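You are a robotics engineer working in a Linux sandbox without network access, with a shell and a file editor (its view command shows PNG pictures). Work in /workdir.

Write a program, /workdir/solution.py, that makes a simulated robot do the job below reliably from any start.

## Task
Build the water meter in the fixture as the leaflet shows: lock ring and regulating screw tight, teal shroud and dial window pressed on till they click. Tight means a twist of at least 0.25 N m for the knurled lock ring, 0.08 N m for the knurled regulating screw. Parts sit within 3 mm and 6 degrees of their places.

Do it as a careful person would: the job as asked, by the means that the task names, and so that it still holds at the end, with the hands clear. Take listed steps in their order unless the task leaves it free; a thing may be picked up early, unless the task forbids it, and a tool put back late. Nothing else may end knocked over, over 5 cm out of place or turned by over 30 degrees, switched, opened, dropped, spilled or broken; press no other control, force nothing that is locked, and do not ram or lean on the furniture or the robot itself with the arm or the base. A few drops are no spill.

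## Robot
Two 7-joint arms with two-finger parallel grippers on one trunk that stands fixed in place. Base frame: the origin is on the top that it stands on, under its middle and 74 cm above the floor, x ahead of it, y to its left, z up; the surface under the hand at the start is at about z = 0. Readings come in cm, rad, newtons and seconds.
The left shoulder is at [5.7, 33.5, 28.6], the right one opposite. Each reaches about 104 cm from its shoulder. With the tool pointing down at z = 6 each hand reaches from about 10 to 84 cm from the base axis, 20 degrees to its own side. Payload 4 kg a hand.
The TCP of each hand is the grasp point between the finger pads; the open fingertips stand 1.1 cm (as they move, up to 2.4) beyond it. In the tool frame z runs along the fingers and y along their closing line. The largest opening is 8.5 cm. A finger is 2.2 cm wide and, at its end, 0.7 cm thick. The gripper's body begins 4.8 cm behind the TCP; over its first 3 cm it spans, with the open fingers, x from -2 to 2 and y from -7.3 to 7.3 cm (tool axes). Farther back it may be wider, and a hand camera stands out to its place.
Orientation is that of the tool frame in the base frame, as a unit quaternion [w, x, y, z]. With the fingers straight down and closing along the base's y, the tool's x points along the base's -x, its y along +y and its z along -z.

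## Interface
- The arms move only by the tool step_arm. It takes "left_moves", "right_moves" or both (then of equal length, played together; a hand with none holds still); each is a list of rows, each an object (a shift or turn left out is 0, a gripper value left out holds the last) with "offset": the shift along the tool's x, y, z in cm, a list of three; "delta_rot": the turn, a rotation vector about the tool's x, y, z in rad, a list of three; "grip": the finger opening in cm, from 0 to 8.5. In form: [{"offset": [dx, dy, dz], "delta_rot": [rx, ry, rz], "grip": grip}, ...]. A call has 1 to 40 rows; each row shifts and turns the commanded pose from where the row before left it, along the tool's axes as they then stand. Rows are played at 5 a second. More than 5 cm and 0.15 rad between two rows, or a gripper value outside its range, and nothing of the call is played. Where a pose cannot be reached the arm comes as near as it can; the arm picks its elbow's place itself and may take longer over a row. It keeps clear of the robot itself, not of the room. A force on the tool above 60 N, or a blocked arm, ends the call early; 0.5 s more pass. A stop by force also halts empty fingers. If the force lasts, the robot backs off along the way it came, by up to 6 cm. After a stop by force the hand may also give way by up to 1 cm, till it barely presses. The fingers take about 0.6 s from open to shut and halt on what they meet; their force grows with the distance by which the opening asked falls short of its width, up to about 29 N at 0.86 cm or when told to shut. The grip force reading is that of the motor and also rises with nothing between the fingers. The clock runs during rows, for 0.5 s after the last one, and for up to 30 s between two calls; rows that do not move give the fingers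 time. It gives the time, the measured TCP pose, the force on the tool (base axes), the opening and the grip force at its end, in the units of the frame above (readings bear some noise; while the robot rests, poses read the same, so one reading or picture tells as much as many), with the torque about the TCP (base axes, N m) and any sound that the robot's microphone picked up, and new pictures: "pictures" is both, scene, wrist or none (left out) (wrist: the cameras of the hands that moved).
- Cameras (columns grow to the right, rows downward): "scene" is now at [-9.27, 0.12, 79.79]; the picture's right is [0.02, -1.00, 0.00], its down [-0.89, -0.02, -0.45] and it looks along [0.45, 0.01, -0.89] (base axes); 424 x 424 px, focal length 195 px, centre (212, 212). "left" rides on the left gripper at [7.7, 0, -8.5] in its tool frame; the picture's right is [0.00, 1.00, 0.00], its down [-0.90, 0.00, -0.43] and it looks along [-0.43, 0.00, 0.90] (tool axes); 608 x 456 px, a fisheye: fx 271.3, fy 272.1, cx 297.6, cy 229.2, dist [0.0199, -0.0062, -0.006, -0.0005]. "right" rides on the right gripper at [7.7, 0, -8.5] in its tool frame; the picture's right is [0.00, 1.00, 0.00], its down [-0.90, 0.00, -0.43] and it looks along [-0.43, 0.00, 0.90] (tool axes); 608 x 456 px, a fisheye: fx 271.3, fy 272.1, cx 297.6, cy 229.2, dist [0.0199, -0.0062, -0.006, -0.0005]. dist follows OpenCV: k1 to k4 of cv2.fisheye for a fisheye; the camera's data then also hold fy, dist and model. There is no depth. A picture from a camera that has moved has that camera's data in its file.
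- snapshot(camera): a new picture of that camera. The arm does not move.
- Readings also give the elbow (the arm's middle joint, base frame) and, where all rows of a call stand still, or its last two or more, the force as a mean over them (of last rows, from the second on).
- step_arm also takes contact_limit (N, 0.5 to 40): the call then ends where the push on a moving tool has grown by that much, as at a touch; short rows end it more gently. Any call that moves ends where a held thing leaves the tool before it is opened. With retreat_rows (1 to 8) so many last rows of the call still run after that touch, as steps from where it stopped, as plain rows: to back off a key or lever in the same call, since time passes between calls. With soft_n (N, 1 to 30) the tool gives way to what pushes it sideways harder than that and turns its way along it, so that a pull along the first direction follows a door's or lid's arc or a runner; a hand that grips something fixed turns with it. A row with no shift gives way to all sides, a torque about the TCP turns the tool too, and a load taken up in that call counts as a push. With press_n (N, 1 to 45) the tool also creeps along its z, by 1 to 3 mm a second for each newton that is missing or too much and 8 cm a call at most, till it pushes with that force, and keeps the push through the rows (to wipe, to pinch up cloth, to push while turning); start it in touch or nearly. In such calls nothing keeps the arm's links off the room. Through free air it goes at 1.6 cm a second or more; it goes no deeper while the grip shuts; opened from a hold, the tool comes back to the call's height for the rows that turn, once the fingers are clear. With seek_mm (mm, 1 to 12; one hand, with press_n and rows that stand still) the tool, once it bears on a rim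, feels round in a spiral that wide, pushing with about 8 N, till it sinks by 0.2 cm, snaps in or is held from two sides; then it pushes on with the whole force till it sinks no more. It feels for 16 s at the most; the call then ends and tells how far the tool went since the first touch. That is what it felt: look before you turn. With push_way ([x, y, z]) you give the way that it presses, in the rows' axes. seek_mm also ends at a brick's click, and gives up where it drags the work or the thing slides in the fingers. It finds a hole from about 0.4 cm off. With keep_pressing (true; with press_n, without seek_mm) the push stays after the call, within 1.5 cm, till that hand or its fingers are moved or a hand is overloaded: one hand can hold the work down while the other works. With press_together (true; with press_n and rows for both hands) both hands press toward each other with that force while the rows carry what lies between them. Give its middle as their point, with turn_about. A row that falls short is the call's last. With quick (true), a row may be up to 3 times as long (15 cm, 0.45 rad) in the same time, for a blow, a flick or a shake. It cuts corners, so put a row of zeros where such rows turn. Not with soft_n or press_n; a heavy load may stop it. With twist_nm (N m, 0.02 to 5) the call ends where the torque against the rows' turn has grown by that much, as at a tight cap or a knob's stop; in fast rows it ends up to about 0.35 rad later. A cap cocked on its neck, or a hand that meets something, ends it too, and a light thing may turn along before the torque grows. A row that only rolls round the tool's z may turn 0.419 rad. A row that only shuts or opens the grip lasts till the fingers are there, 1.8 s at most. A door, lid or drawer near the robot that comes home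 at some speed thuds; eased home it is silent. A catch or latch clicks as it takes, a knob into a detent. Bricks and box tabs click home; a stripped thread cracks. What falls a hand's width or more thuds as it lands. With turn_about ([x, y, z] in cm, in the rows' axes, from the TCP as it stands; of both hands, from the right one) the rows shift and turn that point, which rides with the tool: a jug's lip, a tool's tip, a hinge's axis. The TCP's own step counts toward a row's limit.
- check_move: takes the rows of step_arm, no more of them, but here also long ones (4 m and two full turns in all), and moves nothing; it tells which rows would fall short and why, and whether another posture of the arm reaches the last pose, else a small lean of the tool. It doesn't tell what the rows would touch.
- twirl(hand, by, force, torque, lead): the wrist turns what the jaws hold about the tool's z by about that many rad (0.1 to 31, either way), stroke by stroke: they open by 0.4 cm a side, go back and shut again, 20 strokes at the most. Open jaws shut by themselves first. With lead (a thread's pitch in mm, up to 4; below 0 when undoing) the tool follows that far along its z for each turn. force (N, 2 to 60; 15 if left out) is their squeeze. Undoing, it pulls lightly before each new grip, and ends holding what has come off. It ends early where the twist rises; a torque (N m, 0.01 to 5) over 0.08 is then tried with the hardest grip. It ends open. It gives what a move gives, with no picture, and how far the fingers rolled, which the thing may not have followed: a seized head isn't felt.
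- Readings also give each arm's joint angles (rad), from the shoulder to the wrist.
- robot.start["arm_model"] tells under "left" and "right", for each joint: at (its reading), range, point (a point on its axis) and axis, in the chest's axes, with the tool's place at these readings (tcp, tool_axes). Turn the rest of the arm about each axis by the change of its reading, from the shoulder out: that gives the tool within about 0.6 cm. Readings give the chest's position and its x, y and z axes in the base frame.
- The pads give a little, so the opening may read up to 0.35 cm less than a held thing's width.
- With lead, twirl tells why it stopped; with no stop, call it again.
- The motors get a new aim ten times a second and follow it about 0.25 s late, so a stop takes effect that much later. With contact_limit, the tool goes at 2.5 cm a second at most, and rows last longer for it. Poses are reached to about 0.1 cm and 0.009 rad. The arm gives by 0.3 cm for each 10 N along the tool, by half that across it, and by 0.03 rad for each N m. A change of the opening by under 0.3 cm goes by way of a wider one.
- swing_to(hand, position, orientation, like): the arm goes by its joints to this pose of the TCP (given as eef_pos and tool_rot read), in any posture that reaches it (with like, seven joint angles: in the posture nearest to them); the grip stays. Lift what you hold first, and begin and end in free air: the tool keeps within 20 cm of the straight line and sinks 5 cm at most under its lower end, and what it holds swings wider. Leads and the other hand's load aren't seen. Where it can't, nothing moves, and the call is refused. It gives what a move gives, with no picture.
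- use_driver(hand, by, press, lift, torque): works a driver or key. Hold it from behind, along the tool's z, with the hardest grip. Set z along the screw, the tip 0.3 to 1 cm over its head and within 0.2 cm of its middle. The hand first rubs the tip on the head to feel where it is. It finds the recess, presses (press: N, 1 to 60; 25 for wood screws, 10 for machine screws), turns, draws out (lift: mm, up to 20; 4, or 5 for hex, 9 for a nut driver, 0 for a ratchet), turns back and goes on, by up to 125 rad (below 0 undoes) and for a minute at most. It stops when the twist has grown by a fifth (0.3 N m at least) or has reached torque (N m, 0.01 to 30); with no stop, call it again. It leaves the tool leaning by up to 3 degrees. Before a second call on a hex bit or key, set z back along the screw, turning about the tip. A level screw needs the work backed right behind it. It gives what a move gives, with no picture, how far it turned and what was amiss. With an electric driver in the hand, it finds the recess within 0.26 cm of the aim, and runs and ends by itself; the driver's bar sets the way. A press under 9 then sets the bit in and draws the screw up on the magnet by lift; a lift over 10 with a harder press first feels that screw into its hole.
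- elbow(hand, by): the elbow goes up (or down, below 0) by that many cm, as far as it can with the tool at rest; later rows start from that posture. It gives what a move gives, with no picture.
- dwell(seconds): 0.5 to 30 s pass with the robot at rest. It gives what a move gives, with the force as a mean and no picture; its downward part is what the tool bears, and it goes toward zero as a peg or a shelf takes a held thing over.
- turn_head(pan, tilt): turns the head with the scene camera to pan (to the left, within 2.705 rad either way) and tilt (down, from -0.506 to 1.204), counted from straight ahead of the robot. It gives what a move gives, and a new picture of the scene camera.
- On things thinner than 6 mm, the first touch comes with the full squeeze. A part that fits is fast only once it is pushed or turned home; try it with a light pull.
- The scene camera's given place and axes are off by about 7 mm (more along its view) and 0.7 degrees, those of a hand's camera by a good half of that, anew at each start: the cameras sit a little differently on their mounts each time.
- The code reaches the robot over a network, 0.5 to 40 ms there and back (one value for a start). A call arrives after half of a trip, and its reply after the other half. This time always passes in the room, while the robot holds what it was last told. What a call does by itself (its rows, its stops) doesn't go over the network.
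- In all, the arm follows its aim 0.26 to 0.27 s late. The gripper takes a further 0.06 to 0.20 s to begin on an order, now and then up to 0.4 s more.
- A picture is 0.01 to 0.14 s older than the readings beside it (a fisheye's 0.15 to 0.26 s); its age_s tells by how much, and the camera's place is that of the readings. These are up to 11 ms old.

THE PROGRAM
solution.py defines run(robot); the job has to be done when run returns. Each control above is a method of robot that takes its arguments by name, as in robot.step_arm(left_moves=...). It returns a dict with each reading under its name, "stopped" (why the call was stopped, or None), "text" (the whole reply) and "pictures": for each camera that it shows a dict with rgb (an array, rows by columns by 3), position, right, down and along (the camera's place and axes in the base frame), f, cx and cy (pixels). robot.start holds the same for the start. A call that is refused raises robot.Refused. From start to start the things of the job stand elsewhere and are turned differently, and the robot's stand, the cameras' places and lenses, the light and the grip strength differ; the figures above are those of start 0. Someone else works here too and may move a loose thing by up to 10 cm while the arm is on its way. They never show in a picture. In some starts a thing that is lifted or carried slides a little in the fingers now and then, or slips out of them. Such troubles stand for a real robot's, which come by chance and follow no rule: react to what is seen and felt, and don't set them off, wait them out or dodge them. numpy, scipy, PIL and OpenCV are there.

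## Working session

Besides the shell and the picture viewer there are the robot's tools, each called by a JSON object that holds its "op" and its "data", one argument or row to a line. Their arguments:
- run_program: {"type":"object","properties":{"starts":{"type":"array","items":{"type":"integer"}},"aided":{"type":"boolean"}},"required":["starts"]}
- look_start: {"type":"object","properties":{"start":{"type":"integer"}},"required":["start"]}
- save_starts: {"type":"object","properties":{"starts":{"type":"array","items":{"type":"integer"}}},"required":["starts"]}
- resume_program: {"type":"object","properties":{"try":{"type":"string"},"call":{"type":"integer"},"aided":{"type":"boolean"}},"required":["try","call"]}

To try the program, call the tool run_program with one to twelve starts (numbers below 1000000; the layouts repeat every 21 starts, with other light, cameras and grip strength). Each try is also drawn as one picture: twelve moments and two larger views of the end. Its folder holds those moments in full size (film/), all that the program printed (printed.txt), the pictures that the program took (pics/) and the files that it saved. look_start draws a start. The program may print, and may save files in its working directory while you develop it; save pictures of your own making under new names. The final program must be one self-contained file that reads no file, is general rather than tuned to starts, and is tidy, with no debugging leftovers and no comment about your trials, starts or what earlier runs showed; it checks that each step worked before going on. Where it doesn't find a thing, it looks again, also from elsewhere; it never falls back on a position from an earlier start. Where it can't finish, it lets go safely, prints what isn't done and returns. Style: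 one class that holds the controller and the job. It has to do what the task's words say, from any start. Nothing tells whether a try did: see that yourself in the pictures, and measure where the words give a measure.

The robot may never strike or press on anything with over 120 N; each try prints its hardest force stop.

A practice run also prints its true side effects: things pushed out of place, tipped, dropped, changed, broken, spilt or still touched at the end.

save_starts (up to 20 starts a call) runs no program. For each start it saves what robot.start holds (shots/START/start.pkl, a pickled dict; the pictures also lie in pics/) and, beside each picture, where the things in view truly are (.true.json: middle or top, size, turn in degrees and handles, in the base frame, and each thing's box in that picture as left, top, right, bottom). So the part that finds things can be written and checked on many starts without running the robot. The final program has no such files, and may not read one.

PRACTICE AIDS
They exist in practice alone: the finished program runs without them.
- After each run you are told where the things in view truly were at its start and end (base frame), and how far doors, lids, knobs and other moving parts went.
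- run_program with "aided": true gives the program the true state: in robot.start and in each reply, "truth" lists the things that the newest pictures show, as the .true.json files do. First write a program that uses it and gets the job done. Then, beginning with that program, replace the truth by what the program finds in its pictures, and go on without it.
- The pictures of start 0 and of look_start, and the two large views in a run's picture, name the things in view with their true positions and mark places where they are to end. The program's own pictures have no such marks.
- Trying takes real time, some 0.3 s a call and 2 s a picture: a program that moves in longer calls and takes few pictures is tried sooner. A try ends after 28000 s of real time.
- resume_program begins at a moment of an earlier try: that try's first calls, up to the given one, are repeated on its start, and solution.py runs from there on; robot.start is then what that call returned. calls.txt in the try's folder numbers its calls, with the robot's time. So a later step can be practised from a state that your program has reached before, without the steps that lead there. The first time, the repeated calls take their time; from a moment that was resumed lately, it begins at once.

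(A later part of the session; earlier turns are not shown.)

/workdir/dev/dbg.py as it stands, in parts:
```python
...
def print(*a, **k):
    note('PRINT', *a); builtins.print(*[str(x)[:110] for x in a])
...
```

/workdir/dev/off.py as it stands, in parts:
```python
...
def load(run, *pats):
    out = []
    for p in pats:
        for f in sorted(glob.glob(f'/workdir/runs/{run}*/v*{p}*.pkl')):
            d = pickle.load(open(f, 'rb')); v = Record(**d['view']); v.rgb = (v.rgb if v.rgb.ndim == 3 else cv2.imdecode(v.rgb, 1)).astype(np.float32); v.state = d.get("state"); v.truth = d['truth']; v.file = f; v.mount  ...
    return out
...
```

{"op": "run_program", "data": {
  "starts": [120,121,122,123,124,125,126,127,128,129,139,140]
}}

```text
start 120: the program ran to its end; ended at 1151 s after 609 calls; force stops 0; side effects: none; picture: runs/054_start120/film.png
truly, at the start (base frame, cm): brass meter body middle [22.8, 28.5, 1.8], turned -66.0 degrees; blue strainer ring middle [43.3, 17.4, 0.9], turned -120.0 degrees; black measuring chamber middle [35.4, 27.4, 0.9], turned -76.0 degrees; white impeller middle [32.3, 33.5, 1.4], turned -92.0 degrees; orange chamber cover middle [42.5, 10.4, 0.7], turned -112.0 degrees; red seal ring middle [41.6, 38.3, 0.6], turned -97.0 degrees; brass sealing plate middle [16.2, -11.4, 0.7], turned -78.0 degrees; steel shield ring middle [23.9, -14.5, 0.5], turned -108.0 degrees; dial register middle [41.3, -6.4, 1.6], turned -73.0 degrees; knurled lock ring middle [20.1, -28.5, 1.1], turned -103.0 degrees; teal shroud middle [32.9, -19.5, 1.4], turned -89.0 degrees; white dial window middle [43.0, -14.2, 0.7], turned -89.0 degrees; knurled regulating screw middle [42.0, -24.0, 1.8], turned -90.0 degrees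; leaflet middle [59.0, 6.1, 13.3], turned -89.0 degrees
truly, at the end (base frame, cm): brass meter body middle [27.5, 5.1, 2.8], turned -89.0 degrees; dial register middle [27.5, 5.1, 6.8], turned -87.0 degrees; knurled lock ring middle [27.5, 5.1, 5.0], turned -101.0 degrees; teal shroud middle [27.5, 5.1, 7.5], turned -78.0 degrees; white dial window middle [27.5, 5.1, 9.2], turned -60.0 degrees; knurled regulating screw middle [27.4, 11.2, 4.6], turned 103.0 degrees
The meter is built.

start 121: the program ran to its end; ended at 1393 s after 761 calls; force stops 0; side effects: none; picture: runs/054_start121/film.png
truly, at the start (base frame, cm): brass meter body middle [24.2, -16.7, 1.8], turned 16.0 degrees; blue strainer ring middle [31.5, 2.3, 0.9], turned -26.0 degrees; black measuring chamber middle [27.5, -7.4, 0.9], turned 19.0 degrees; white impeller middle [20.6, -0.6, 1.4], turned 17.0 degrees; orange chamber cover middle [42.9, 5.6, 0.7], turned -9.0 degrees; red seal ring middle [24.7, 10.2, 0.6], turned -14.0 degrees; brass sealing plate middle [66.7, -18.7, 0.7], turned -13.0 degrees; steel shield ring middle [75.2, -17.1, 0.5], turned -17.0 degrees; dial register middle [53.0, 8.0, 1.6], turned 40.0 degrees; knurled lock ring middle [83.2, -17.8, 1.1], turned -4.0 degrees; teal shroud middle [66.2, -2.7, 1.4], turned 9.0 degrees; white dial window middle [67.0, 8.6, 0.7], turned 27.0 degrees; knurled regulating screw middle [79.0, 7.0, 1.8], turned 0.0 degrees; leaflet middle [58.2, 24.2, 13.3], turned 1.0 degrees
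truly, at the end (base frame, cm): brass meter body middle [50.0, -7.5, 2.8], turned 0.0 degrees; dial register middle [50.0, -7.5, 6.8], turned 2.0 degrees; knurled lock ring middle [50.0, -7.5, 5.0], turned 8.0 degrees; teal shroud middle [50.0, -7.5, 7.5], turned -1.0 degrees; white dial window middle [50.0, -7.5, 9.2], turned -5.0 degrees; knurled regulating screw middle [43.9, -7.6, 4.6], turned -157.0 degrees; leaflet middle [58.2, 24.2, 13.3], turned 1.0 degrees
Trying again: the fingers did not get the impeller.
The meter is built.

start 122: the program ran to its end; ended at 1680 s after 924 calls; force stops 0; side effects: none; picture: runs/054_start122/film.png
truly, at the start (base frame, cm): brass meter body middle [25.8, -20.7, 1.8], turned 22.0 degrees; blue strainer ring middle [37.1, -1.9, 0.9], turned -28.0 degrees; black measuring chamber middle [36.7, -10.7, 0.9], turned 10.0 degrees; white impeller middle [14.5, -4.4, 1.4], turned 12.0 degrees; orange chamber cover middle [36.3, 7.4, 0.7], turned 5.0 degrees; red seal ring middle [24.7, 10.8, 0.6], turned -9.0 degrees; brass sealing plate middle [60.4, -19.6, 0.7], turned 10.0 degrees; steel shield ring middle [66.2, -10.7, 0.5], turned 11.0 degrees; dial register middle [60.5, 5.5, 1.6], turned -29.0 degrees; knurled lock ring middle [81.8, -20.8, 1.1], turned 6.0 degrees; teal shroud middle [74.0, -7.1, 1.4], turned 5.0 degrees; white dial window middle [69.2, 7.4, 0.7], turned -2.0 degrees; knurled regulating screw middle [79.0, 7.0, 1.8], turned 0.0 degrees; leaflet middle [57.1, 23.8, 13.3], turned -5.0 degrees
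truly, at the end (base frame, cm): brass meter body middle [50.1, -7.5, 2.8], turned 1.0 degrees; dial register middle [50.1, -7.4, 6.8], turned 0.0 degrees; knurled lock ring middle [50.1, -7.5, 5.0], turned 3.0 degrees; teal shroud middle [50.1, -7.5, 7.5], turned -2.0 degrees; white dial window middle [50.1, -7.5, 9.2], turned -31.0 degrees; knurled regulating screw middle [44.0, -7.6, 4.6], turned -156.0 degrees; leaflet middle [57.1, 23.8, 13.3], turned -5.0 degrees
Trying again: the fingers did not get the chamber.
Trying again: the right hand did not get where it should (stopped in row 7 (right hand): the held thing left the tool; the commanded pose is now the measured one).
The meter is built.

start 123: the program ran to its end; ended at 1232 s after 681 calls; force stops 0; side effects: none; picture: runs/054_start123/film.png
truly, at the start (base frame, cm): brass meter body middle [14.5, 18.0, 1.8], turned -61.0 degrees; blue strainer ring middle [38.4, -2.6, 0.9], turned -112.0 degrees; black measuring chamber middle [33.9, 17.9, 0.9], turned -107.0 degrees; white impeller middle [29.1, 24.1, 1.4], turned -125.0 degrees; orange chamber cover middle [42.4, 15.4, 0.7], turned -95.0 degrees; red seal ring middle [42.1, 25.6, 1.0], turned -83.0 degrees; brass sealing plate middle [11.3, -13.7, 0.7], turned -74.0 degrees; steel shield ring middle [26.0, -20.4, 0.5], turned -66.0 degrees; dial register middle [36.7, -16.1, 1.6], turned -110.0 degrees; knurled lock ring middle [16.8, -37.7, 1.1], turned -109.0 degrees; teal shroud middle [36.6, -24.7, 1.4], turned -91.0 degrees; white dial window middle [47.6, -21.9, 0.7], turned -103.0 degrees; knurled regulating screw middle [42.0, -34.0, 1.8], turned -90.0 degrees; leaflet middle [57.4, 4.6, 13.3], turned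 -91.0 degrees
truly, at the end (base frame, cm): brass meter body middle [27.5, -4.9, 2.8], turned -90.0 degrees; brass sealing plate middle [27.5, -4.8, 4.3], turned -44.0 degrees; steel shield ring middle [27.5, -4.8, 4.5], turned -44.0 degrees; dial register middle [27.5, -4.8, 6.8], turned -94.0 degrees; knurled lock ring middle [27.5, -4.9, 5.0], turned 134.0 degrees; teal shroud middle [27.5, -4.9, 7.5], turned -52.0 degrees; white dial window middle [27.5, -4.9, 9.2], turned -115.0 degrees; knurled regulating screw middle [27.5, 1.2, 4.6], turned 116.0 degrees
The meter is built.

start 124: the program ran to its end; ended at 1361 s after 764 calls; force stops 0; side effects: none; picture: runs/054_start124/film.png
truly, at the start (base frame, cm): brass meter body middle [24.7, -18.8, 1.8], turned -5.0 degrees; blue strainer ring middle [34.8, 6.2, 0.9], turned -3.0 degrees; black measuring chamber middle [27.3, -4.9, 0.9], turned -3.0 degrees; white impeller middle [16.6, -5.0, 1.4], turned -8.0 degrees; orange chamber cover middle [43.6, 4.3, 0.7], turned 29.0 degrees; red seal ring middle [25.1, 5.2, 0.6], turned 31.0 degrees; brass sealing plate middle [65.6, -16.6, 0.7], turned 6.0 degrees; steel shield ring middle [73.5, -14.9, 0.5], turned 5.0 degrees; dial register middle [54.8, 2.6, 1.6], turned 3.0 degrees; knurled lock ring middle [87.3, -11.9, 1.1], turned 26.0 degrees; teal shroud middle [71.1, -5.0, 1.4], turned 8.0 degrees; white dial window middle [64.6, 5.6, 0.7], turned -5.0 degrees; knurled regulating screw middle [79.0, 7.0, 1.8], turned 0.0 degrees; leaflet middle [58.0, 22.6, 13.3], turned 0.0 degrees
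truly, at the end (base frame, cm): brass meter body middle [50.0, -7.5, 2.8], turned 0.0 degrees; dial register middle [50.0, -7.5, 6.8], turned 1.0 degrees; knurled lock ring middle [50.0, -7.5, 5.0], turned 130.0 degrees; teal shroud middle [50.0, -7.5, 7.5], turned 18.0 degrees; white dial window middle [50.0, -7.5, 9.2], turned -10.0 degrees; knurled regulating screw middle [43.9, -7.5, 4.6], turned 160.0 degrees; leaflet middle [58.0, 22.6, 13.3], turned 0.0 degrees
Trying again: the lock did not come up with the hand.
Trying again: the fingers met something on their way to the window.
The meter is built.

start 125: the program ran to its end; ended at 1285 s after 705 calls; force stops 0; side effects: none; picture: runs/054_start125/film.png
truly, at the start (base frame, cm): brass meter body middle [21.2, 26.4, 1.8], turned -100.0 degrees; blue strainer ring middle [37.4, 14.4, 0.9], turned -96.0 degrees; black measuring chamber middle [31.9, 28.8, 0.9], turned -97.0 degrees; white impeller middle [29.9, 36.8, 1.4], turned -110.0 degrees; orange chamber cover middle [40.4, 24.0, 0.7], turned -87.0 degrees; red seal ring middle [44.4, 37.6, 0.6], turned -97.0 degrees; brass sealing plate middle [16.9, -3.7, 0.7], turned -93.0 degrees; steel shield ring middle [22.3, -13.6, 0.5], turned -86.0 degrees; dial register middle [39.3, -2.1, 1.6], turned -68.0 degrees; knurled lock ring middle [18.1, -29.5, 1.1], turned -68.0 degrees; teal shroud middle [30.3, -17.0, 1.4], turned -126.0 degrees; white dial window middle [41.3, -14.5, 0.7], turned -91.0 degrees; knurled regulating screw middle [42.0, -24.0, 1.8], turned -90.0 degrees; leaflet middle [59.2, 8.2, 13.3], turned -82.0 degrees
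truly, at the end (base frame, cm): brass meter body middle [27.5, 5.1, 2.8], turned -89.0 degrees; dial register middle [27.5, 5.1, 6.8], turned -91.0 degrees; knurled lock ring middle [27.5, 5.1, 5.0], turned -133.0 degrees; teal shroud middle [27.5, 5.1, 7.5], turned -116.0 degrees; white dial window middle [27.5, 5.1, 9.2], turned -62.0 degrees; knurled regulating screw middle [27.4, 11.2, 4.6], turned 101.0 degrees
Trying again: the fingers did not get the plate.
The meter is built.

start 126: the program ran to its end; ended at 1162 s after 616 calls; force stops 0; side effects: none; picture: runs/054_start126/film.png
truly, at the start (base frame, cm): brass meter body middle [22.0, 31.8, 1.8], turned -113.0 degrees; blue strainer ring middle [35.0, 18.9, 0.9], turned -53.0 degrees; black measuring chamber middle [34.9, 26.6, 0.9], turned -83.0 degrees; white impeller middle [35.3, 34.0, 1.4], turned -101.0 degrees; orange chamber cover middle [42.7, 17.8, 0.7], turned -93.0 degrees; red seal ring middle [41.9, 33.7, 1.0], turned -99.0 degrees; brass sealing plate middle [19.2, -11.2, 0.7], turned -78.0 degrees; steel shield ring middle [22.2, -22.2, 0.5], turned -79.0 degrees; dial register middle [37.7, -4.0, 1.6], turned -96.0 degrees; knurled lock ring middle [33.4, -31.2, 1.1], turned -78.0 degrees; teal shroud middle [30.9, -12.1, 1.4], turned -93.0 degrees; white dial window middle [49.2, -12.0, 0.7], turned -64.0 degrees; knurled regulating screw middle [42.0, -24.0, 1.8], turned -90.0 degrees; leaflet middle [57.7, 18.2, 13.3], turned -91.0 degrees
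truly, at the end (base frame, cm): brass meter body middle [27.5, 5.1, 2.8], turned -90.0 degrees; dial register middle [27.5, 5.1, 6.8], turned -92.0 degrees; knurled lock ring middle [27.5, 5.1, 5.0], turned -83.0 degrees; teal shroud middle [27.5, 5.1, 7.5], turned -83.0 degrees; white dial window middle [27.5, 5.1, 9.2], turned -6.0 degrees; knurled regulating screw middle [27.5, 11.2, 4.6], turned 98.0 degrees
The meter is built.

start 127: the program ran to its end; ended at 1307 s after 724 calls; force stops 0; side effects: none; picture: runs/054_start127/film.png
truly, at the start (base frame, cm): brass meter body middle [19.3, 30.8, 1.8], turned -68.0 degrees; blue strainer ring middle [36.6, 19.6, 0.9], turned -113.0 degrees; black measuring chamber middle [30.0, 26.1, 0.9], turned -101.0 degrees; white impeller middle [35.9, 28.3, 1.4], turned -101.0 degrees; orange chamber cover middle [43.5, 24.0, 0.7], turned -66.0 degrees; red seal ring middle [42.6, 34.4, 1.0], turned -111.0 degrees; brass sealing plate middle [25.2, -11.9, 0.7], turned -68.0 degrees; steel shield ring middle [16.4, -20.5, 0.5], turned -81.0 degrees; dial register middle [37.2, -4.1, 1.6], turned -116.0 degrees; knurled lock ring middle [30.3, -32.3, 1.1], turned -57.0 degrees; teal shroud middle [25.1, -21.0, 1.4], turned -81.0 degrees; white dial window middle [43.1, -16.6, 0.7], turned -90.0 degrees; knurled regulating screw middle [42.0, -24.0, 1.8], turned -90.0 degrees; leaflet middle [58.5, -3.3, 13.3], turned -93.0 degrees
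truly, at the end (base frame, cm): brass meter body middle [27.5, 4.9, 2.8], turned -89.0 degrees; dial register middle [27.5, 4.9, 6.8], turned -89.0 degrees; knurled lock ring middle [27.5, 4.9, 5.0], turned -51.0 degrees; teal shroud middle [27.5, 4.9, 7.5], turned -60.0 degrees; white dial window middle [27.5, 4.9, 9.2], turned -131.0 degrees; knurled regulating screw middle [27.4, 11.0, 4.6], turned 100.0 degrees
Trying again: the fingers did not get the impeller.
The meter is built.

start 128: the program ran to its end; ended at 1544 s after 828 calls; force stops 0; side effects: none; picture: runs/054_start128/film.png
truly, at the start (base frame, cm): brass meter body middle [19.3, 25.0, 1.8], turned -103.0 degrees; blue strainer ring middle [28.3, 14.7, 0.9], turned -87.0 degrees; black measuring chamber middle [29.7, 22.1, 0.9], turned -94.0 degrees; white impeller middle [28.8, 30.9, 1.4], turned -69.0 degrees; orange chamber cover middle [35.1, 10.7, 0.7], turned -76.0 degrees; red seal ring middle [38.8, 28.9, 0.8], turned -90.0 degrees; brass sealing plate middle [12.7, -11.6, 0.7], turned -115.0 degrees; steel shield ring middle [19.6, -21.7, 0.5], turned -82.0 degrees; dial register middle [34.1, -6.6, 1.6], turned -126.0 degrees; knurled lock ring middle [8.1, -20.9, 1.1], turned -97.0 degrees; teal shroud middle [25.2, -29.1, 1.4], turned -94.0 degrees; white dial window middle [28.4, -16.1, 0.7], turned -63.0 degrees; knurled regulating screw middle [37.0, -29.0, 1.8], turned -90.0 degrees; leaflet middle [52.0, 2.9, 13.3], turned -90.0 degrees
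truly, at the end (base frame, cm): brass meter body middle [22.5, 0.1, 2.8], turned -90.0 degrees; dial register middle [22.5, 0.1, 6.8], turned -91.0 degrees; teal shroud middle [22.5, 0.1, 7.5], turned -84.0 degrees; white dial window middle [22.5, 0.1, 9.2], turned -64.0 degrees; knurled regulating screw middle [22.5, 6.2, 4.6], turned -25.0 degrees
Trying again: the body did not come up with the hand.
Trying again: the left hand did not get where it should (stopped in row 8 (left hand): the held thing left the tool; the commanded pose is now the measured one).
Trying again: the right hand did not get where it should (stopped in row 7 (right hand): the held thing left the tool; the commanded pose is now the measured one).
The meter is built.

start 129: the program ran to its end; ended at 1241 s after 656 calls; force stops 0; side effects: none; picture: runs/054_start129/film.png
truly, at the start (base frame, cm): brass meter body middle [21.9, 27.8, 1.8], turned -58.0 degrees; blue strainer ring middle [45.4, 8.3, 0.9], turned -74.0 degrees; black measuring chamber middle [33.5, 26.8, 0.9], turned -95.0 degrees; white impeller middle [45.6, 27.7, 1.4], turned -111.0 degrees; orange chamber cover middle [43.8, 19.4, 0.7], turned -67.0 degrees; red seal ring middle [41.3, 38.0, 0.6], turned -86.0 degrees; brass sealing plate middle [15.1, -1.9, 0.7], turned -99.0 degrees; steel shield ring middle [16.0, -19.4, 0.5], turned -83.0 degrees; dial register middle [36.6, -5.1, 1.6], turned -93.0 degrees; knurled lock ring middle [25.2, -31.5, 1.1], turned -55.0 degrees; teal shroud middle [31.9, -19.7, 1.4], turned -51.0 degrees; white dial window middle [44.4, -5.9, 0.7], turned -103.0 degrees; knurled regulating screw middle [42.0, -24.0, 1.8], turned -90.0 degrees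; leaflet middle [61.1, 1.3, 13.3], turned -93.0 degrees
truly, at the end (base frame, cm): brass meter body middle [27.5, 5.1, 2.8], turned -90.0 degrees; dial register middle [27.6, 5.2, 6.8], turned -92.0 degrees; knurled lock ring middle [27.5, 5.1, 5.0], turned -52.0 degrees; teal shroud middle [27.5, 5.1, 7.5], turned -41.0 degrees; white dial window middle [27.5, 5.1, 9.2], turned -113.0 degrees; knurled regulating screw middle [27.5, 11.2, 4.6], turned 98.0 degrees
The meter is built.

start 139: the program ran to its end; ended at 1267 s after 650 calls; force stops 0; side effects: none; picture: runs/054_start139/film.png
truly, at the start (base frame, cm): brass meter body middle [27.1, -21.0, 1.8], turned -38.0 degrees; blue strainer ring middle [35.7, -8.8, 0.9], turned -21.0 degrees; black measuring chamber middle [25.0, 0.9, 0.9], turned -2.0 degrees; white impeller middle [23.4, -8.7, 1.4], turned 21.0 degrees; orange chamber cover middle [41.6, 3.6, 0.7], turned -16.0 degrees; red seal ring middle [17.3, 4.4, 0.6], turned 6.0 degrees; brass sealing plate middle [58.1, -17.4, 0.7], turned 4.0 degrees; steel shield ring middle [75.8, -9.1, 0.5], turned 1.0 degrees; dial register middle [66.4, -1.9, 1.6], turned 9.0 degrees; knurled lock ring middle [76.4, -21.2, 1.1], turned -15.0 degrees; teal shroud middle [66.3, -10.6, 1.4], turned 10.0 degrees; white dial window middle [58.6, 4.5, 0.7], turned -10.0 degrees; knurled regulating screw middle [79.0, 7.0, 1.8], turned 0.0 degrees; leaflet middle [53.5, 21.6, 13.3], turned 0.0 degrees
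truly, at the end (base frame, cm): brass meter body middle [50.1, -7.5, 2.8], turned 0.0 degrees; dial register middle [50.1, -7.5, 6.8], turned 0.0 degrees; knurled lock ring middle [50.1, -7.5, 5.0], turned 1.0 degrees; teal shroud middle [50.1, -7.5, 7.5], turned 20.0 degrees; white dial window middle [50.1, -7.5, 9.2], turned -9.0 degrees; knurled regulating screw middle [44.0, -7.5, 4.6], turned -158.0 degrees; leaflet middle [53.5, 21.6, 13.3], turned 0.0 degrees
The meter is built.

start 140: the program ran to its end; ended at 1326 s after 728 calls; force stops 0; side effects: none; picture: runs/054_start140/film.png
truly, at the start (base frame, cm): brass meter body middle [38.9, -20.4, 1.8], turned -39.0 degrees; blue strainer ring middle [35.7, -4.1, 0.9], turned 11.0 degrees; black measuring chamber middle [23.2, -9.6, 0.9], turned -24.0 degrees; white impeller middle [18.0, -0.2, 1.4], turned -11.0 degrees; orange chamber cover middle [35.4, 8.1, 0.7], turned 7.0 degrees; red seal ring middle [19.6, 7.5, 1.0], turned -28.0 degrees; brass sealing plate middle [62.2, -18.5, 0.7], turned 22.0 degrees; steel shield ring middle [75.0, -11.8, 0.5], turned -13.0 degrees; dial register middle [66.6, -9.9, 1.6], turned -29.0 degrees; knurled lock ring middle [84.5, -14.2, 1.1], turned 17.0 degrees; teal shroud middle [72.0, -1.3, 1.4], turned -8.0 degrees; white dial window middle [65.2, 6.7, 0.7], turned 1.0 degrees; knurled regulating screw middle [79.0, 7.0, 1.8], turned 0.0 degrees; leaflet middle [56.8, 21.9, 13.3], turned 1.0 degrees
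truly, at the end (base frame, cm): brass meter body middle [49.9, -7.5, 2.8], turned 0.0 degrees; dial register middle [49.9, -7.4, 6.8], turned 1.0 degrees; knurled lock ring middle [49.9, -7.5, 5.0], turned 7.0 degrees; teal shroud middle [49.9, -7.5, 7.5], turned 2.0 degrees; white dial window middle [49.9, -7.5, 9.2], turned -8.0 degrees; knurled regulating screw middle [43.8, -7.5, 4.6], turned -157.0 degrees; leaflet middle [56.8, 21.9, 13.3], turned 1.0 degrees
The meter is built.
```

```bash
cd /workdir; cp solution.py dev/final_v7.py; ls runs/054_start120; ls runs/054_start120/pics | head -8; ls runs/054_start120/pics | wc -l; head -12 runs/054_start120/calls.txt; cat runs/054_start128/printed.txt; grep -c twirl runs/054*/calls.txt
```

```text
calls.txt
film
film.png
pics
printed.txt
solution.py
000_left.json
000_left.png
000_right.json
000_right.png
000_scene.json
000_scene.png
006_scene.json
006_scene.png
182
1 0.8 s step_arm
2 1.5 s step_arm
3 6.4 s step_arm
4 11.3 s step_arm
5 12.4 s turn_head
6 13.5 s dwell
7 13.5 s snapshot
8 18.8 s step_arm
9 19.6 s step_arm
10 22.9 s step_arm
11 23.9 s dwell
12 23.9 s snapshot
Trying again: the body did not come up with the hand.
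Trying again: the left hand did not get where it should (stopped in row 8 (left hand): the held thing left the tool; the commanded pose is now the measured one).
Trying again: the right hand did not get where it should (stopped in row 7 (right hand): the held thing left the tool; the commanded pose is now the measured one).
The meter is built.
runs/054_start120/calls.txt:27
runs/054_start121/calls.txt:27
runs/054_start122/calls.txt:27
runs/054_start123/calls.txt:26
runs/054_start124/calls.txt:27
runs/054_start125/calls.txt:27
runs/054_start126/calls.txt:27
runs/054_start127/calls.txt:27
runs/054_start128/calls.txt:27
runs/054_start129/calls.txt:26
runs/054_start139/calls.txt:27
runs/054_start140/calls.txt:27
```

View /workdir/runs/054_start128/film.png

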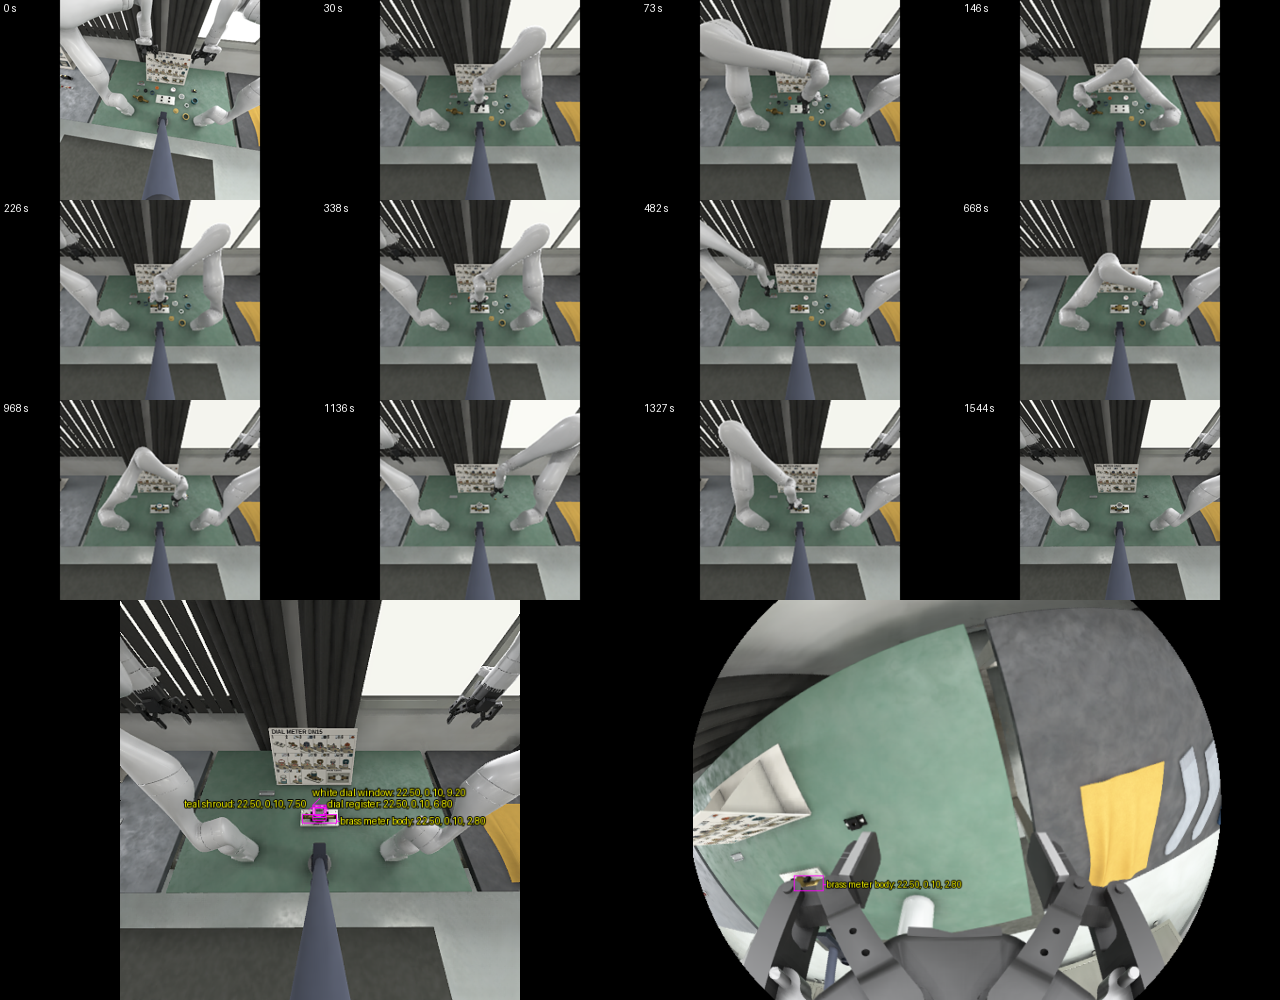

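```bash
cd /workdir; cat runs/054_start120/pics/$(ls runs/054_start120/pics | grep json | sed -n 40p); cat > dev/strip.py <<'EOF'
import sys, glob, json, numpy as np, cv2
METER = {120: (27.5, 5.1), 121: (50, -7.5), 122: (50.1, -7.5), 123: (27.5, -4.9), 124: (50, -7.5), 125: (27.5, 5.1), 126: (27.5, 5.1), 127: (27.5, 4.9), 128: (22.5, 0.1), 129: (27.5, 5.1), 139: (50.1, -7.5), 140: (49.9, -7.5)}
def crop(f, centre, half=4.2, n=112):
    d = json.load(open(f)); im = cv2.imread(f[:-5] + '.png')
    pos = np.array(d['position']); R = np.array([d['right'], d['down'], d['along']])
    w = centre - pos; dist = np.linalg.norm(w); w /= dist
    r = R[0] - w * (R[0] @ w); r /= np.linalg.norm(r); dn = np.cross(w, r)
    s = np.linspace(-half, half, n); P = centre + s[None, :, None] * r + s[:, None, None] * dn
    L = (P - pos) @ R.T; rad = np.hypot(L[..., 0], L[..., 1]); a = np.arctan2(rad, L[..., 2])
    k = d['dist']; t = a * (1 + k[0] * a**2 + k[1] * a**4 + k[2] * a**6 + k[3] * a**8)
    return cv2.remap(im, (d['cx'] + d['f'] * L[..., 0] * t / rad).astype('f4'), (d['cy'] + d['fy'] * L[..., 1] * t / rad).astype('f4'), cv2.INTER_CUBIC)
rows = []
for s in map(int, sys.argv[3:]):
    m = np.array([*METER[s], 0.]); picks = []
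    fs = [f for f in sorted(glob.glob(f'runs/{sys.argv[1]}_start{s}/pics/*.json'), key=lambda f: int(f.split('/')[-1].split('_')[0])) if 'scene' not in f and 'true' not in f]
    info = []
    for i, f in enumerate(fs):
        d = json.load(open(f)); pos = np.array(d['position']); h = np.linalg.norm((pos - m)[:2])
        top = pos[2] - np.sqrt(max(14.5**2 - h**2, 0))
        info.append((4.0 < top < 10.4 and h < 13.5, top))
    for i in range(20, len(fs) - 1):
        if info[i][0] and info[i - 1][0] and not (info[i + 1][0] and abs(info[i + 1][1] - info[i][1]) < 0.3) and abs(info[i - 1][1] - info[i][1]) < 0.6:
            picks.append(crop(fs[i], m + (0, 0, info[i][1] - 0.7)))
    picks.append(crop(fs[-1], m + (0, 0, 5), 8))
    row = np.zeros((112, 112 * 15, 3), np.uint8)
    for j, p in enumerate(picks[:15]): row[:, 112 * j:112 * j + 112] = p
    cv2.putText(row, str(s), (2, 14), 0, 0.5, (0, 255, 255), 1); rows.append(row); print(s, len(picks))
cv2.imwrite(sys.argv[2], np.vstack(rows))
EOF
python dev/strip.py 054 pics/strip_a.png 120 121 122 123 124 125 126 127 128 129 139 140
```

```text
{"position": [38.81, 29.35, 12.88], "right": [-0.5309, -0.8474, -0.0065], "down": [-0.768, 0.4779, 0.4263], "along": [-0.3582, 0.2312, -0.9046], "f": 271.3, "cx": 297.6, "cy": 229.2, "fy": 272.1, "dist": [0.0199, -0.0062, -0.006, -0.0005], "model": "fisheye", "age_s": 0.251}120 13
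121 13
122 14
123 14
124 13
125 13
126 13
127 14
128 12
129 13
139 14
140 13
```

View /workdir/pics/strip_a.png

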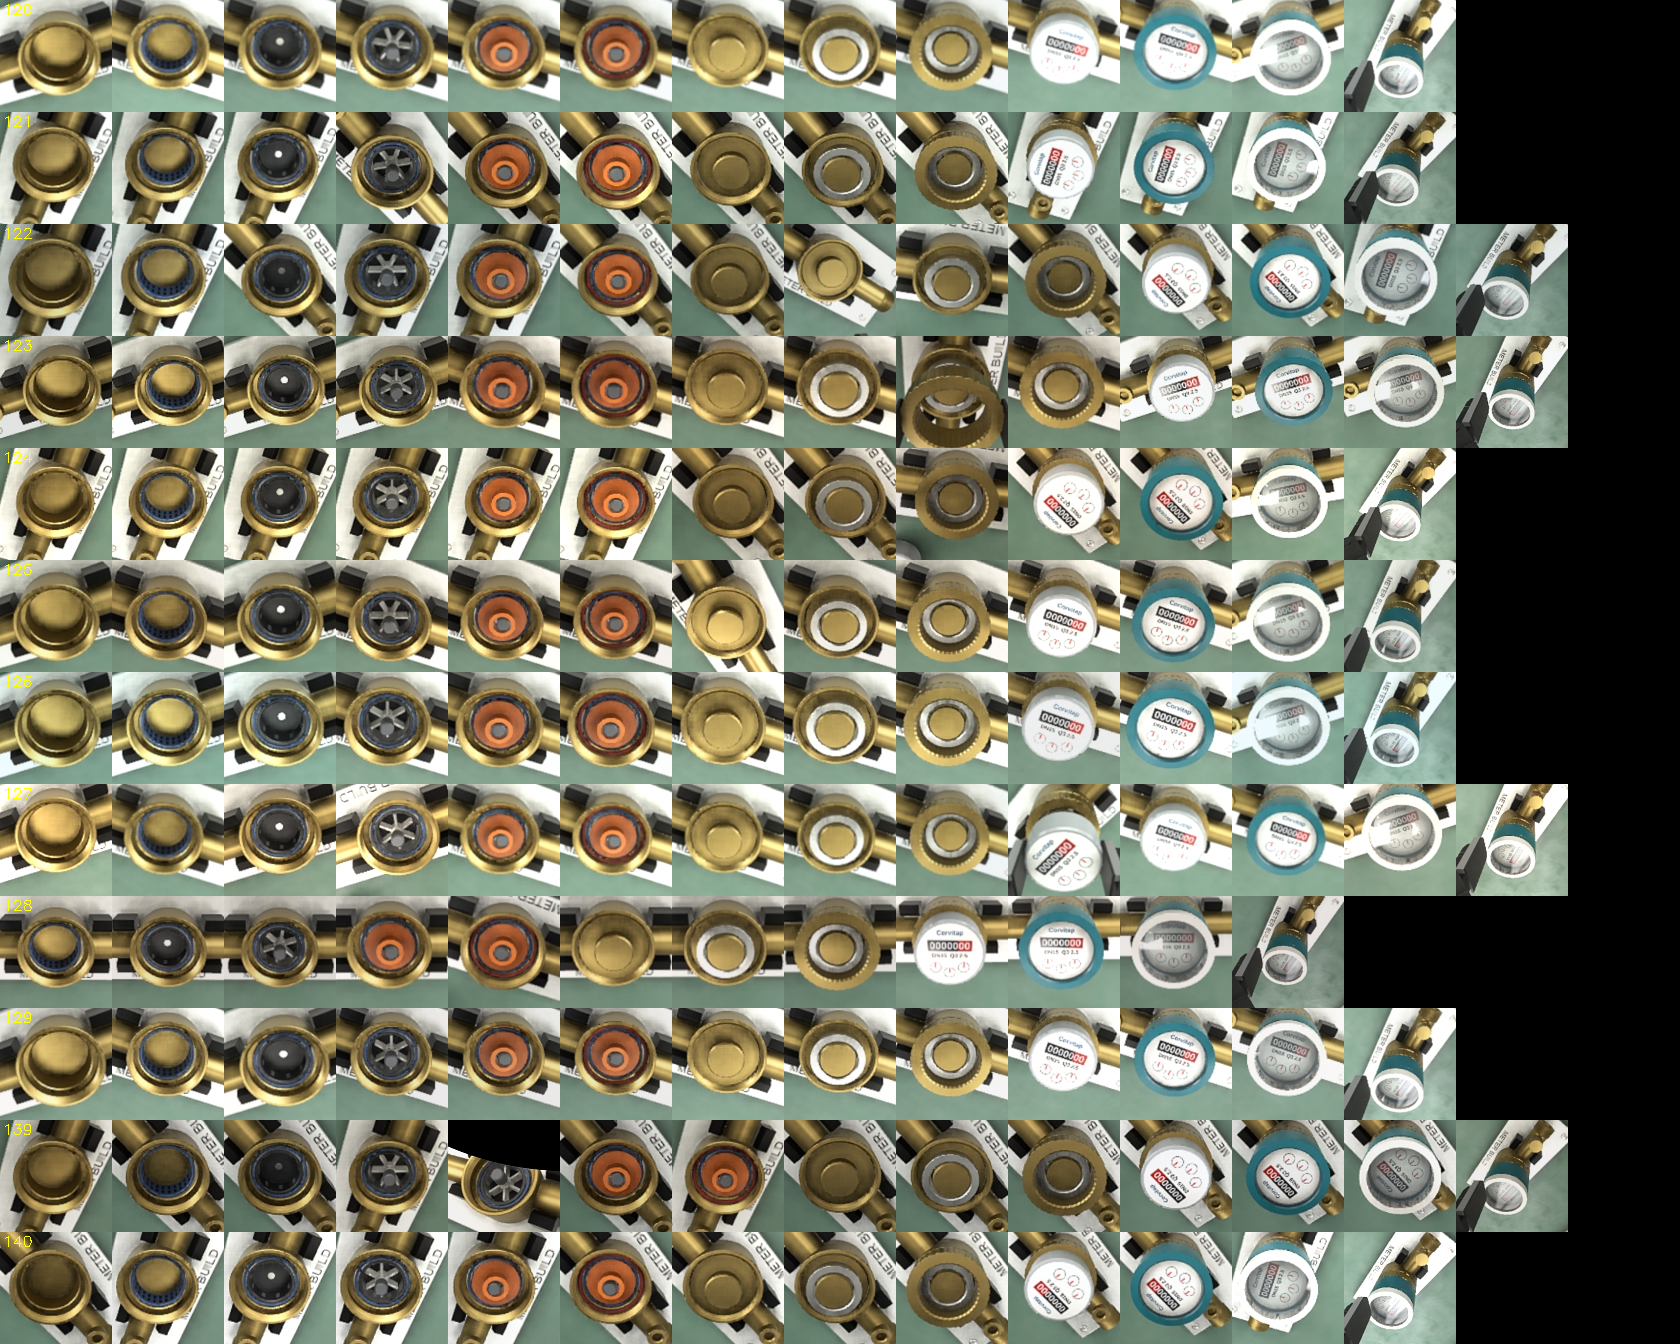

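```bash
cd /workdir && cmp solution.py dev/final_v7.py && echo same && wc -l solution.py && python -m py_compile solution.py && echo compiles && ls runs | tail -20 && for d in runs/054_*; do echo "== $d"; cat $d/printed.txt; done
```

```text
same
1807 solution.py
compiles
050_start108
050_start119
051_start100
051_start101
051_start108
051_start119
052_start111
053_start109
054_start120
054_start121
054_start122
054_start123
054_start124
054_start125
054_start126
054_start127
054_start128
054_start129
054_start139
054_start140
== runs/054_start120
The meter is built.
== runs/054_start121
Trying again: the fingers did not get the impeller.
The meter is built.
== runs/054_start122
Trying again: the fingers did not get the chamber.
Trying again: the right hand did not get where it should (stopped in row 7 (right hand): the held thing left the tool; the commanded pose is now the measured one).
The meter is built.
== runs/054_start123
The meter is built.
== runs/054_start124
Trying again: the lock did not come up with the hand.
Trying again: the fingers met something on their way to the window.
The meter is built.
== runs/054_start125
Trying again: the fingers did not get the plate.
The meter is built.
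== runs/054_start126
The meter is built.
== runs/054_start127
Trying again: the fingers did not get the impeller.
The meter is built.
== runs/054_start128
Trying again: the body did not come up with the hand.
Trying again: the left hand did not get where it should (stopped in row 8 (left hand): the held thing left the tool; the commanded pose is now the measured one).
Trying again: the right hand did not get where it should (stopped in row 7 (right hand): the held thing left the tool; the commanded pose is now the measured one).
The meter is built.
== runs/054_start129
The meter is built.
== runs/054_start139
The meter is built.
== runs/054_start140
The meter is built.
```

```bash
cd /workdir && grep -n "open(\|pickle\|import \|truth\|savefig\|imwrite\|\.save(" solution.py | head -30; echo; grep -n "^class \|^def " solution.py; echo; grep -n -i "trial\|start [0-9]\|earlier run\|debug\|TODO" solution.py | head
```

```text
6:import re
7:from functools import lru_cache
8:from itertools import chain, islice
9:from types import SimpleNamespace as Record
11:import cv2
12:import numpy as np
13:from scipy import fft
14:from scipy.ndimage import gaussian_filter1d
15:from scipy.optimize import least_squares
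16:from scipy.spatial import ConvexHull
17:from scipy.spatial.transform import Rotation

48:def part(colour, rings, height, width, tip, entry, stop, seat, radius=None, face=None):
102:def spin(rotvec):
106:def rotvec(matrix):
110:def pointing_down(yaw, lean=0.0):
115:def tip_reach(width):
119:def wrap(angle):
123:def tilt_of(axes):
127:def yaw_of(axes):
131:def backed(pose, by):
136:def apart(one, other):
141:def scattered(place, axes, step):
146:def tint(rgb):
152:def likeness(rgb, colour, spread):
156:def ring(inner, outer, bottom, top, place=ORIGIN, axes=LEVEL):
161:def block(x, y, top, bottom=0.0, place=ORIGIN, axes=LEVEL):
176:def placed(shape, place, axes):
181:def distance(shape, points):
193:def circle(count):
199:def skin(name, step=0.2):
214:def corners(name):
235:def outline(name, eye, around=()):
253:def attitudes(name, step):
266:def hand_balls(opening):
278:def clearance(shape, pose, opening):
284:def stance(name, place, axes, opening):
300:def flattened(points, eye, height):
305:def splat(cells, size, weights=None):
313:def widened(mask, cells):
317:class Trouble(Exception):
324:class MeterBuilder:
1806:def run(robot):
```

```bash
cd /workdir && ls runs/054_start121 && ls runs/054_start121/pics | wc -l && head -30 runs/054_start121/calls.txt | cut -c1-220 && grep -n "did not get the\|did not come up\|met something on" solution.py
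```

```text
calls.txt
film
film.png
pics
printed.txt
solution.py
214
1 1.2 s step_arm
2 1.9 s step_arm
3 6.9 s step_arm
4 11.8 s step_arm
5 12.9 s turn_head
6 14.0 s dwell
7 14.0 s snapshot
8 16.9 s step_arm
9 19.6 s step_arm
10 20.6 s dwell
11 20.7 s snapshot
12 22.3 s step_arm
13 23.3 s dwell
14 23.4 s snapshot
15 24.7 s step_arm
16 25.7 s dwell
17 25.8 s snapshot
18 28.5 s step_arm
19 29.5 s dwell
20 29.6 s snapshot
21 32.3 s step_arm
22 33.3 s dwell
23 33.4 s snapshot
24 41.6 s step_arm
25 42.3 s step_arm
26 45.2 s step_arm
27 46.2 s dwell
28 46.3 s snapshot
29 47.8 s step_arm
30 48.8 s dwell
1434:            raise Trouble(f"the fingers met something on their way to the {name}")
1437:            raise Trouble(f"the fingers did not get the {name}")
1448:            raise Trouble(f"the {name} did not come up with the hand")
```

```bash
cd /workdir && sed -n 1370,1470p solution.py; ls runs/054_start121/pics | head -120 | tr '\n' ' '; ls dev | tr '\n' ' '
```

```text
            return False
        self.loose[name] = fit.pose
        if name == "seal" and tilt_of(fit.pose[1]) < 0.5:
            self.loose[name] = self.fit_seal(views, fit.pose, TUMBLED[:5])[0]
        if name == "register" and self.home(name):
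            self.loose[name] = fit.pose[0], self.dial_axes(views, fit.pose[0])
        if name != "screw" and self.home(name):
            host = [each for each in ("body", "lock", "shroud") if each in self.built + [name]][-1]
            (middle, _), share = self.fit_round(views, host, scattered(self.seat(host), LEVEL, 0.15), SLIDING)
            self.meter = middle * (1, 1, 0) if share > 0.5 else self.meter
        return True

    def seek(self, name):
        """Looks for a part around the place where it was last, then all over the bench."""
        last = self.step.last
        for centre in [last, self.step.source, *self.stations(*OUTLOOKS), last, *self.stations(*OUTSKIRTS)]:
            try:
                views = self.look_around(centre * (1, 1, 0) + UP, 32, 2, 0.25)
                places = chain(self.hunches(views, name, centre), [centre] * (centre is last))
                if any(self.examine(name, place) for place in places):
                    return
            except MISHAPS as trouble:
                print(f"While looking for the {name}: {trouble}.")
        raise Trouble(f"the {name} was not found")

    # ------------------------------------------------------------------ taking and setting down

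    def standing(self, name):
        """Whether a part is on the bench the way it was laid out."""
        place, axes = self.loose[name]
        if name == "seal":
            return tilt_of(axes) < 0.5 and place[2] < 1.3
        return tilt_of(axes) < 0.06 and abs(place[2] - self.footing(name, place)[2]) < 0.2

    def approach(self, name):
        """Hovers over a standing part, following it if it has been moved; returns the pose for the grasp."""
        for _ in range(5):
            place, axes = self.loose[name]
            if name == "seal":
                views = self.look_around(place + 1.5 * UP, 14.5, 2)
            else:
                grasp = self.reach(self.grasps(name), HOVER).pose
                views = [self.look(self.active)]
            self.spot(views, name)
            found, turn = self.loose[name][0], self.loose[name][1] @ axes.T
            if np.linalg.norm(found - place) > 0.8 or np.linalg.norm(rotvec(turn)) > 0.2:
                continue
            if name == "seal":
                self.find_stand(views, name, found)
                return self.reach(self.grasps(name), HOVER).pose
            if name == "register":
                self.loose[name] = found, self.dial_axes(views, found)
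            return found + turn @ (grasp[0] - place), turn @ grasp[1]
        raise Trouble(f"the {name} did not stay in one place")

    def close_on(self, name, pose, width, spare=1.2):
        """Goes in along the fingers, stopping at any touch, and grips; the soft seal only lightly."""
        hand = self.active
        self.grip(hand, width + (0.8 if name == "seal" else spare))
        for goal, stride, limit in ((backed(pose, 0.5), 0.5, 5), (pose, 0.1, 3)):
            if self.move(hand, goal, stride=stride, contact_limit=limit):
                break
            self.trim(hand, goal)
        if (pose[0] - self.pose(hand)[0]) @ pose[1][:, 2] > 0.25:
            raise Trouble(f"the fingers met something on their way to the {name}")
        self.grip(hand, width - 0.5 if name == "seal" else 0)
        if not (-0.27 if name == "seal" else -0.45) < self.width(hand) - width < 0.25:
            raise Trouble(f"the fingers did not get the {name}")

    def lift(self, name, place, axes, share=0.0):
        """Notes the gripped part's pose in the hand and raises it clear of what it lies in."""
        hand, tool = self.active, self.pose(self.active)
        self.hold = Record(name=name, place=tool[1].T @ (place - tool[0]), axes=self.aim[hand][1].T @ axes,
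                           width=self.width(hand), share=share, slide=0)
        self.step.source = place
        del self.loose[name]
        rise = max(self.summit(place, PARTS[name].radius) + 0.5 - place[2], 2)
        if self.move(hand, (self.aim[hand][0] + rise * UP, self.aim[hand][1]), stride=0.5, contact_limit=15):
            raise Trouble(f"the {name} did not come up with the hand")

    def pick(self, name):
        """Takes a standing part and measures how it sits between the fingers."""
        grasp = self.approach(name)
        self.close_on(name, grasp, PARTS[name].width)
        place, axes = self.loose[name]
        (found, _), share = self.fit_round([self.look(self.active)], name, scattered(place, axes, 0.15), SLIDING)
        self.lift(name, found, axes, share)

    def salvage(self, name):
        """Takes a part that has tumbled or caught, and sets it on the mat as upright as the hand's turn allows."""
        choices = name == "seal" and tilt_of(self.loose[name][1]) < 0.7 and self.grasps(name) or self.any_grasps(name)
        if not choices:
            return self.shove(name)
        grasp = self.reach(choices, HOVER)
        self.close_on(name, grasp.pose, grasp.width, 1.0)
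        self.lift(name, *self.loose[name])
        self.put_down()
        self.examine(name, self.step.last)

    def shove(self, name):
        """Where no grasp fits, the shut fingertips press on the part and draw it toward more room."""
000_left.json 000_left.png 000_right.json 000_right.png 000_scene.json 000_scene.png 006_scene.json 006_scene.png 008_scene.json 008_scene.png 013_right.json 013_right.png 016_right.json 016_right.png 020_right.json 020_right.png 023_right.json 023_right.png 027_right.json 027_right.png 033_left.json 033_left.png 037_left.json 037_left.png 040_left.json 040_left.png 044_left.json 044_left.png 047_left.json 047_left.png 052_left.json 052_left.png 057_left.json 057_left.png 061_left.json 061_left.png 067_right.json 067_right.png 072_right.json 072_right.png 077_right.json 077_right.png 083_left.json 083_left.png 095_left.json 095_left.png 099_left.json 099_left.png 115_left.json 115_left.png 119_left.json 119_left.png 125_right.json 125_right.png 131_left.json 131_left.png 135_left.json 135_left.png 146_left.json 146_left.png 151_left.json 151_left.png 164_left.json 164_left.png 168_left.json 168_left.png 173_left.json 173_left.png 181_left.json 181_left.png 186_left.json 186_left.png 200_left.json 200_left.png 204_left.json 204_left.png 208_left.json 208_left.png 225_left.json 225_left.png 229_left.json 229_left.png 233_left.json 233_left.png 237_left.json 237_left.png 243_left.json 243_left.png 247_left.json 247_left.png 256_left.json 256_left.png 260_left.json 260_left.png 274_left.json 274_left.png 278_left.json 278_left.png 300_right.json 300_right.png 304_right.json 304_right.png 308_right.json 308_right.png 317_right.json 317_right.png 321_right.json 321_right.png 334_right.json 334_right.png 339_right.json 339_right.png 343_right.json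 343_right.png 347_right.json 347_right.png 360_right.json 360_right.png 364_right.json 364_right.png ba.py ba2.py ba3.py ba4.py bag.py base.py bias.py cal0.pkl clean.py core.py core_v1.py core_v2.py core_v3.py core_v4pre.py core_v5pre.py core_v6.py core_v6pre.py core_v7.py d1.py dbg.py e1.py ed.py final_v7.py fits.py full.py m36.py m37.py m38.py m39.py m40.py m41.py m42.py mosaic.py off.py ov.py r1.py r2.py r3.py r4.py r5.py r6.py r7.py radii.py rec.py rect.py rz.py sc.py sc2.py sec.sh show.sh st1.py st2.py st3.py strip.py t1.py t2.py t3.py t4.py t5.py t6.py t7.py t8.py t9.py tidy1.py tidy2.py u1.py u2.py u3.py u4.py u5.py u6.py u7.py u8.py u9.py v1.py w1.py w10.py w11.py w12.py w13.py w14.py w15.py w16.py w2.py w3.py w4.py w5.py w6.py w7.py w8.py w9.py x1.py x2.py x3.py x4.py x5.py x6.py 
```

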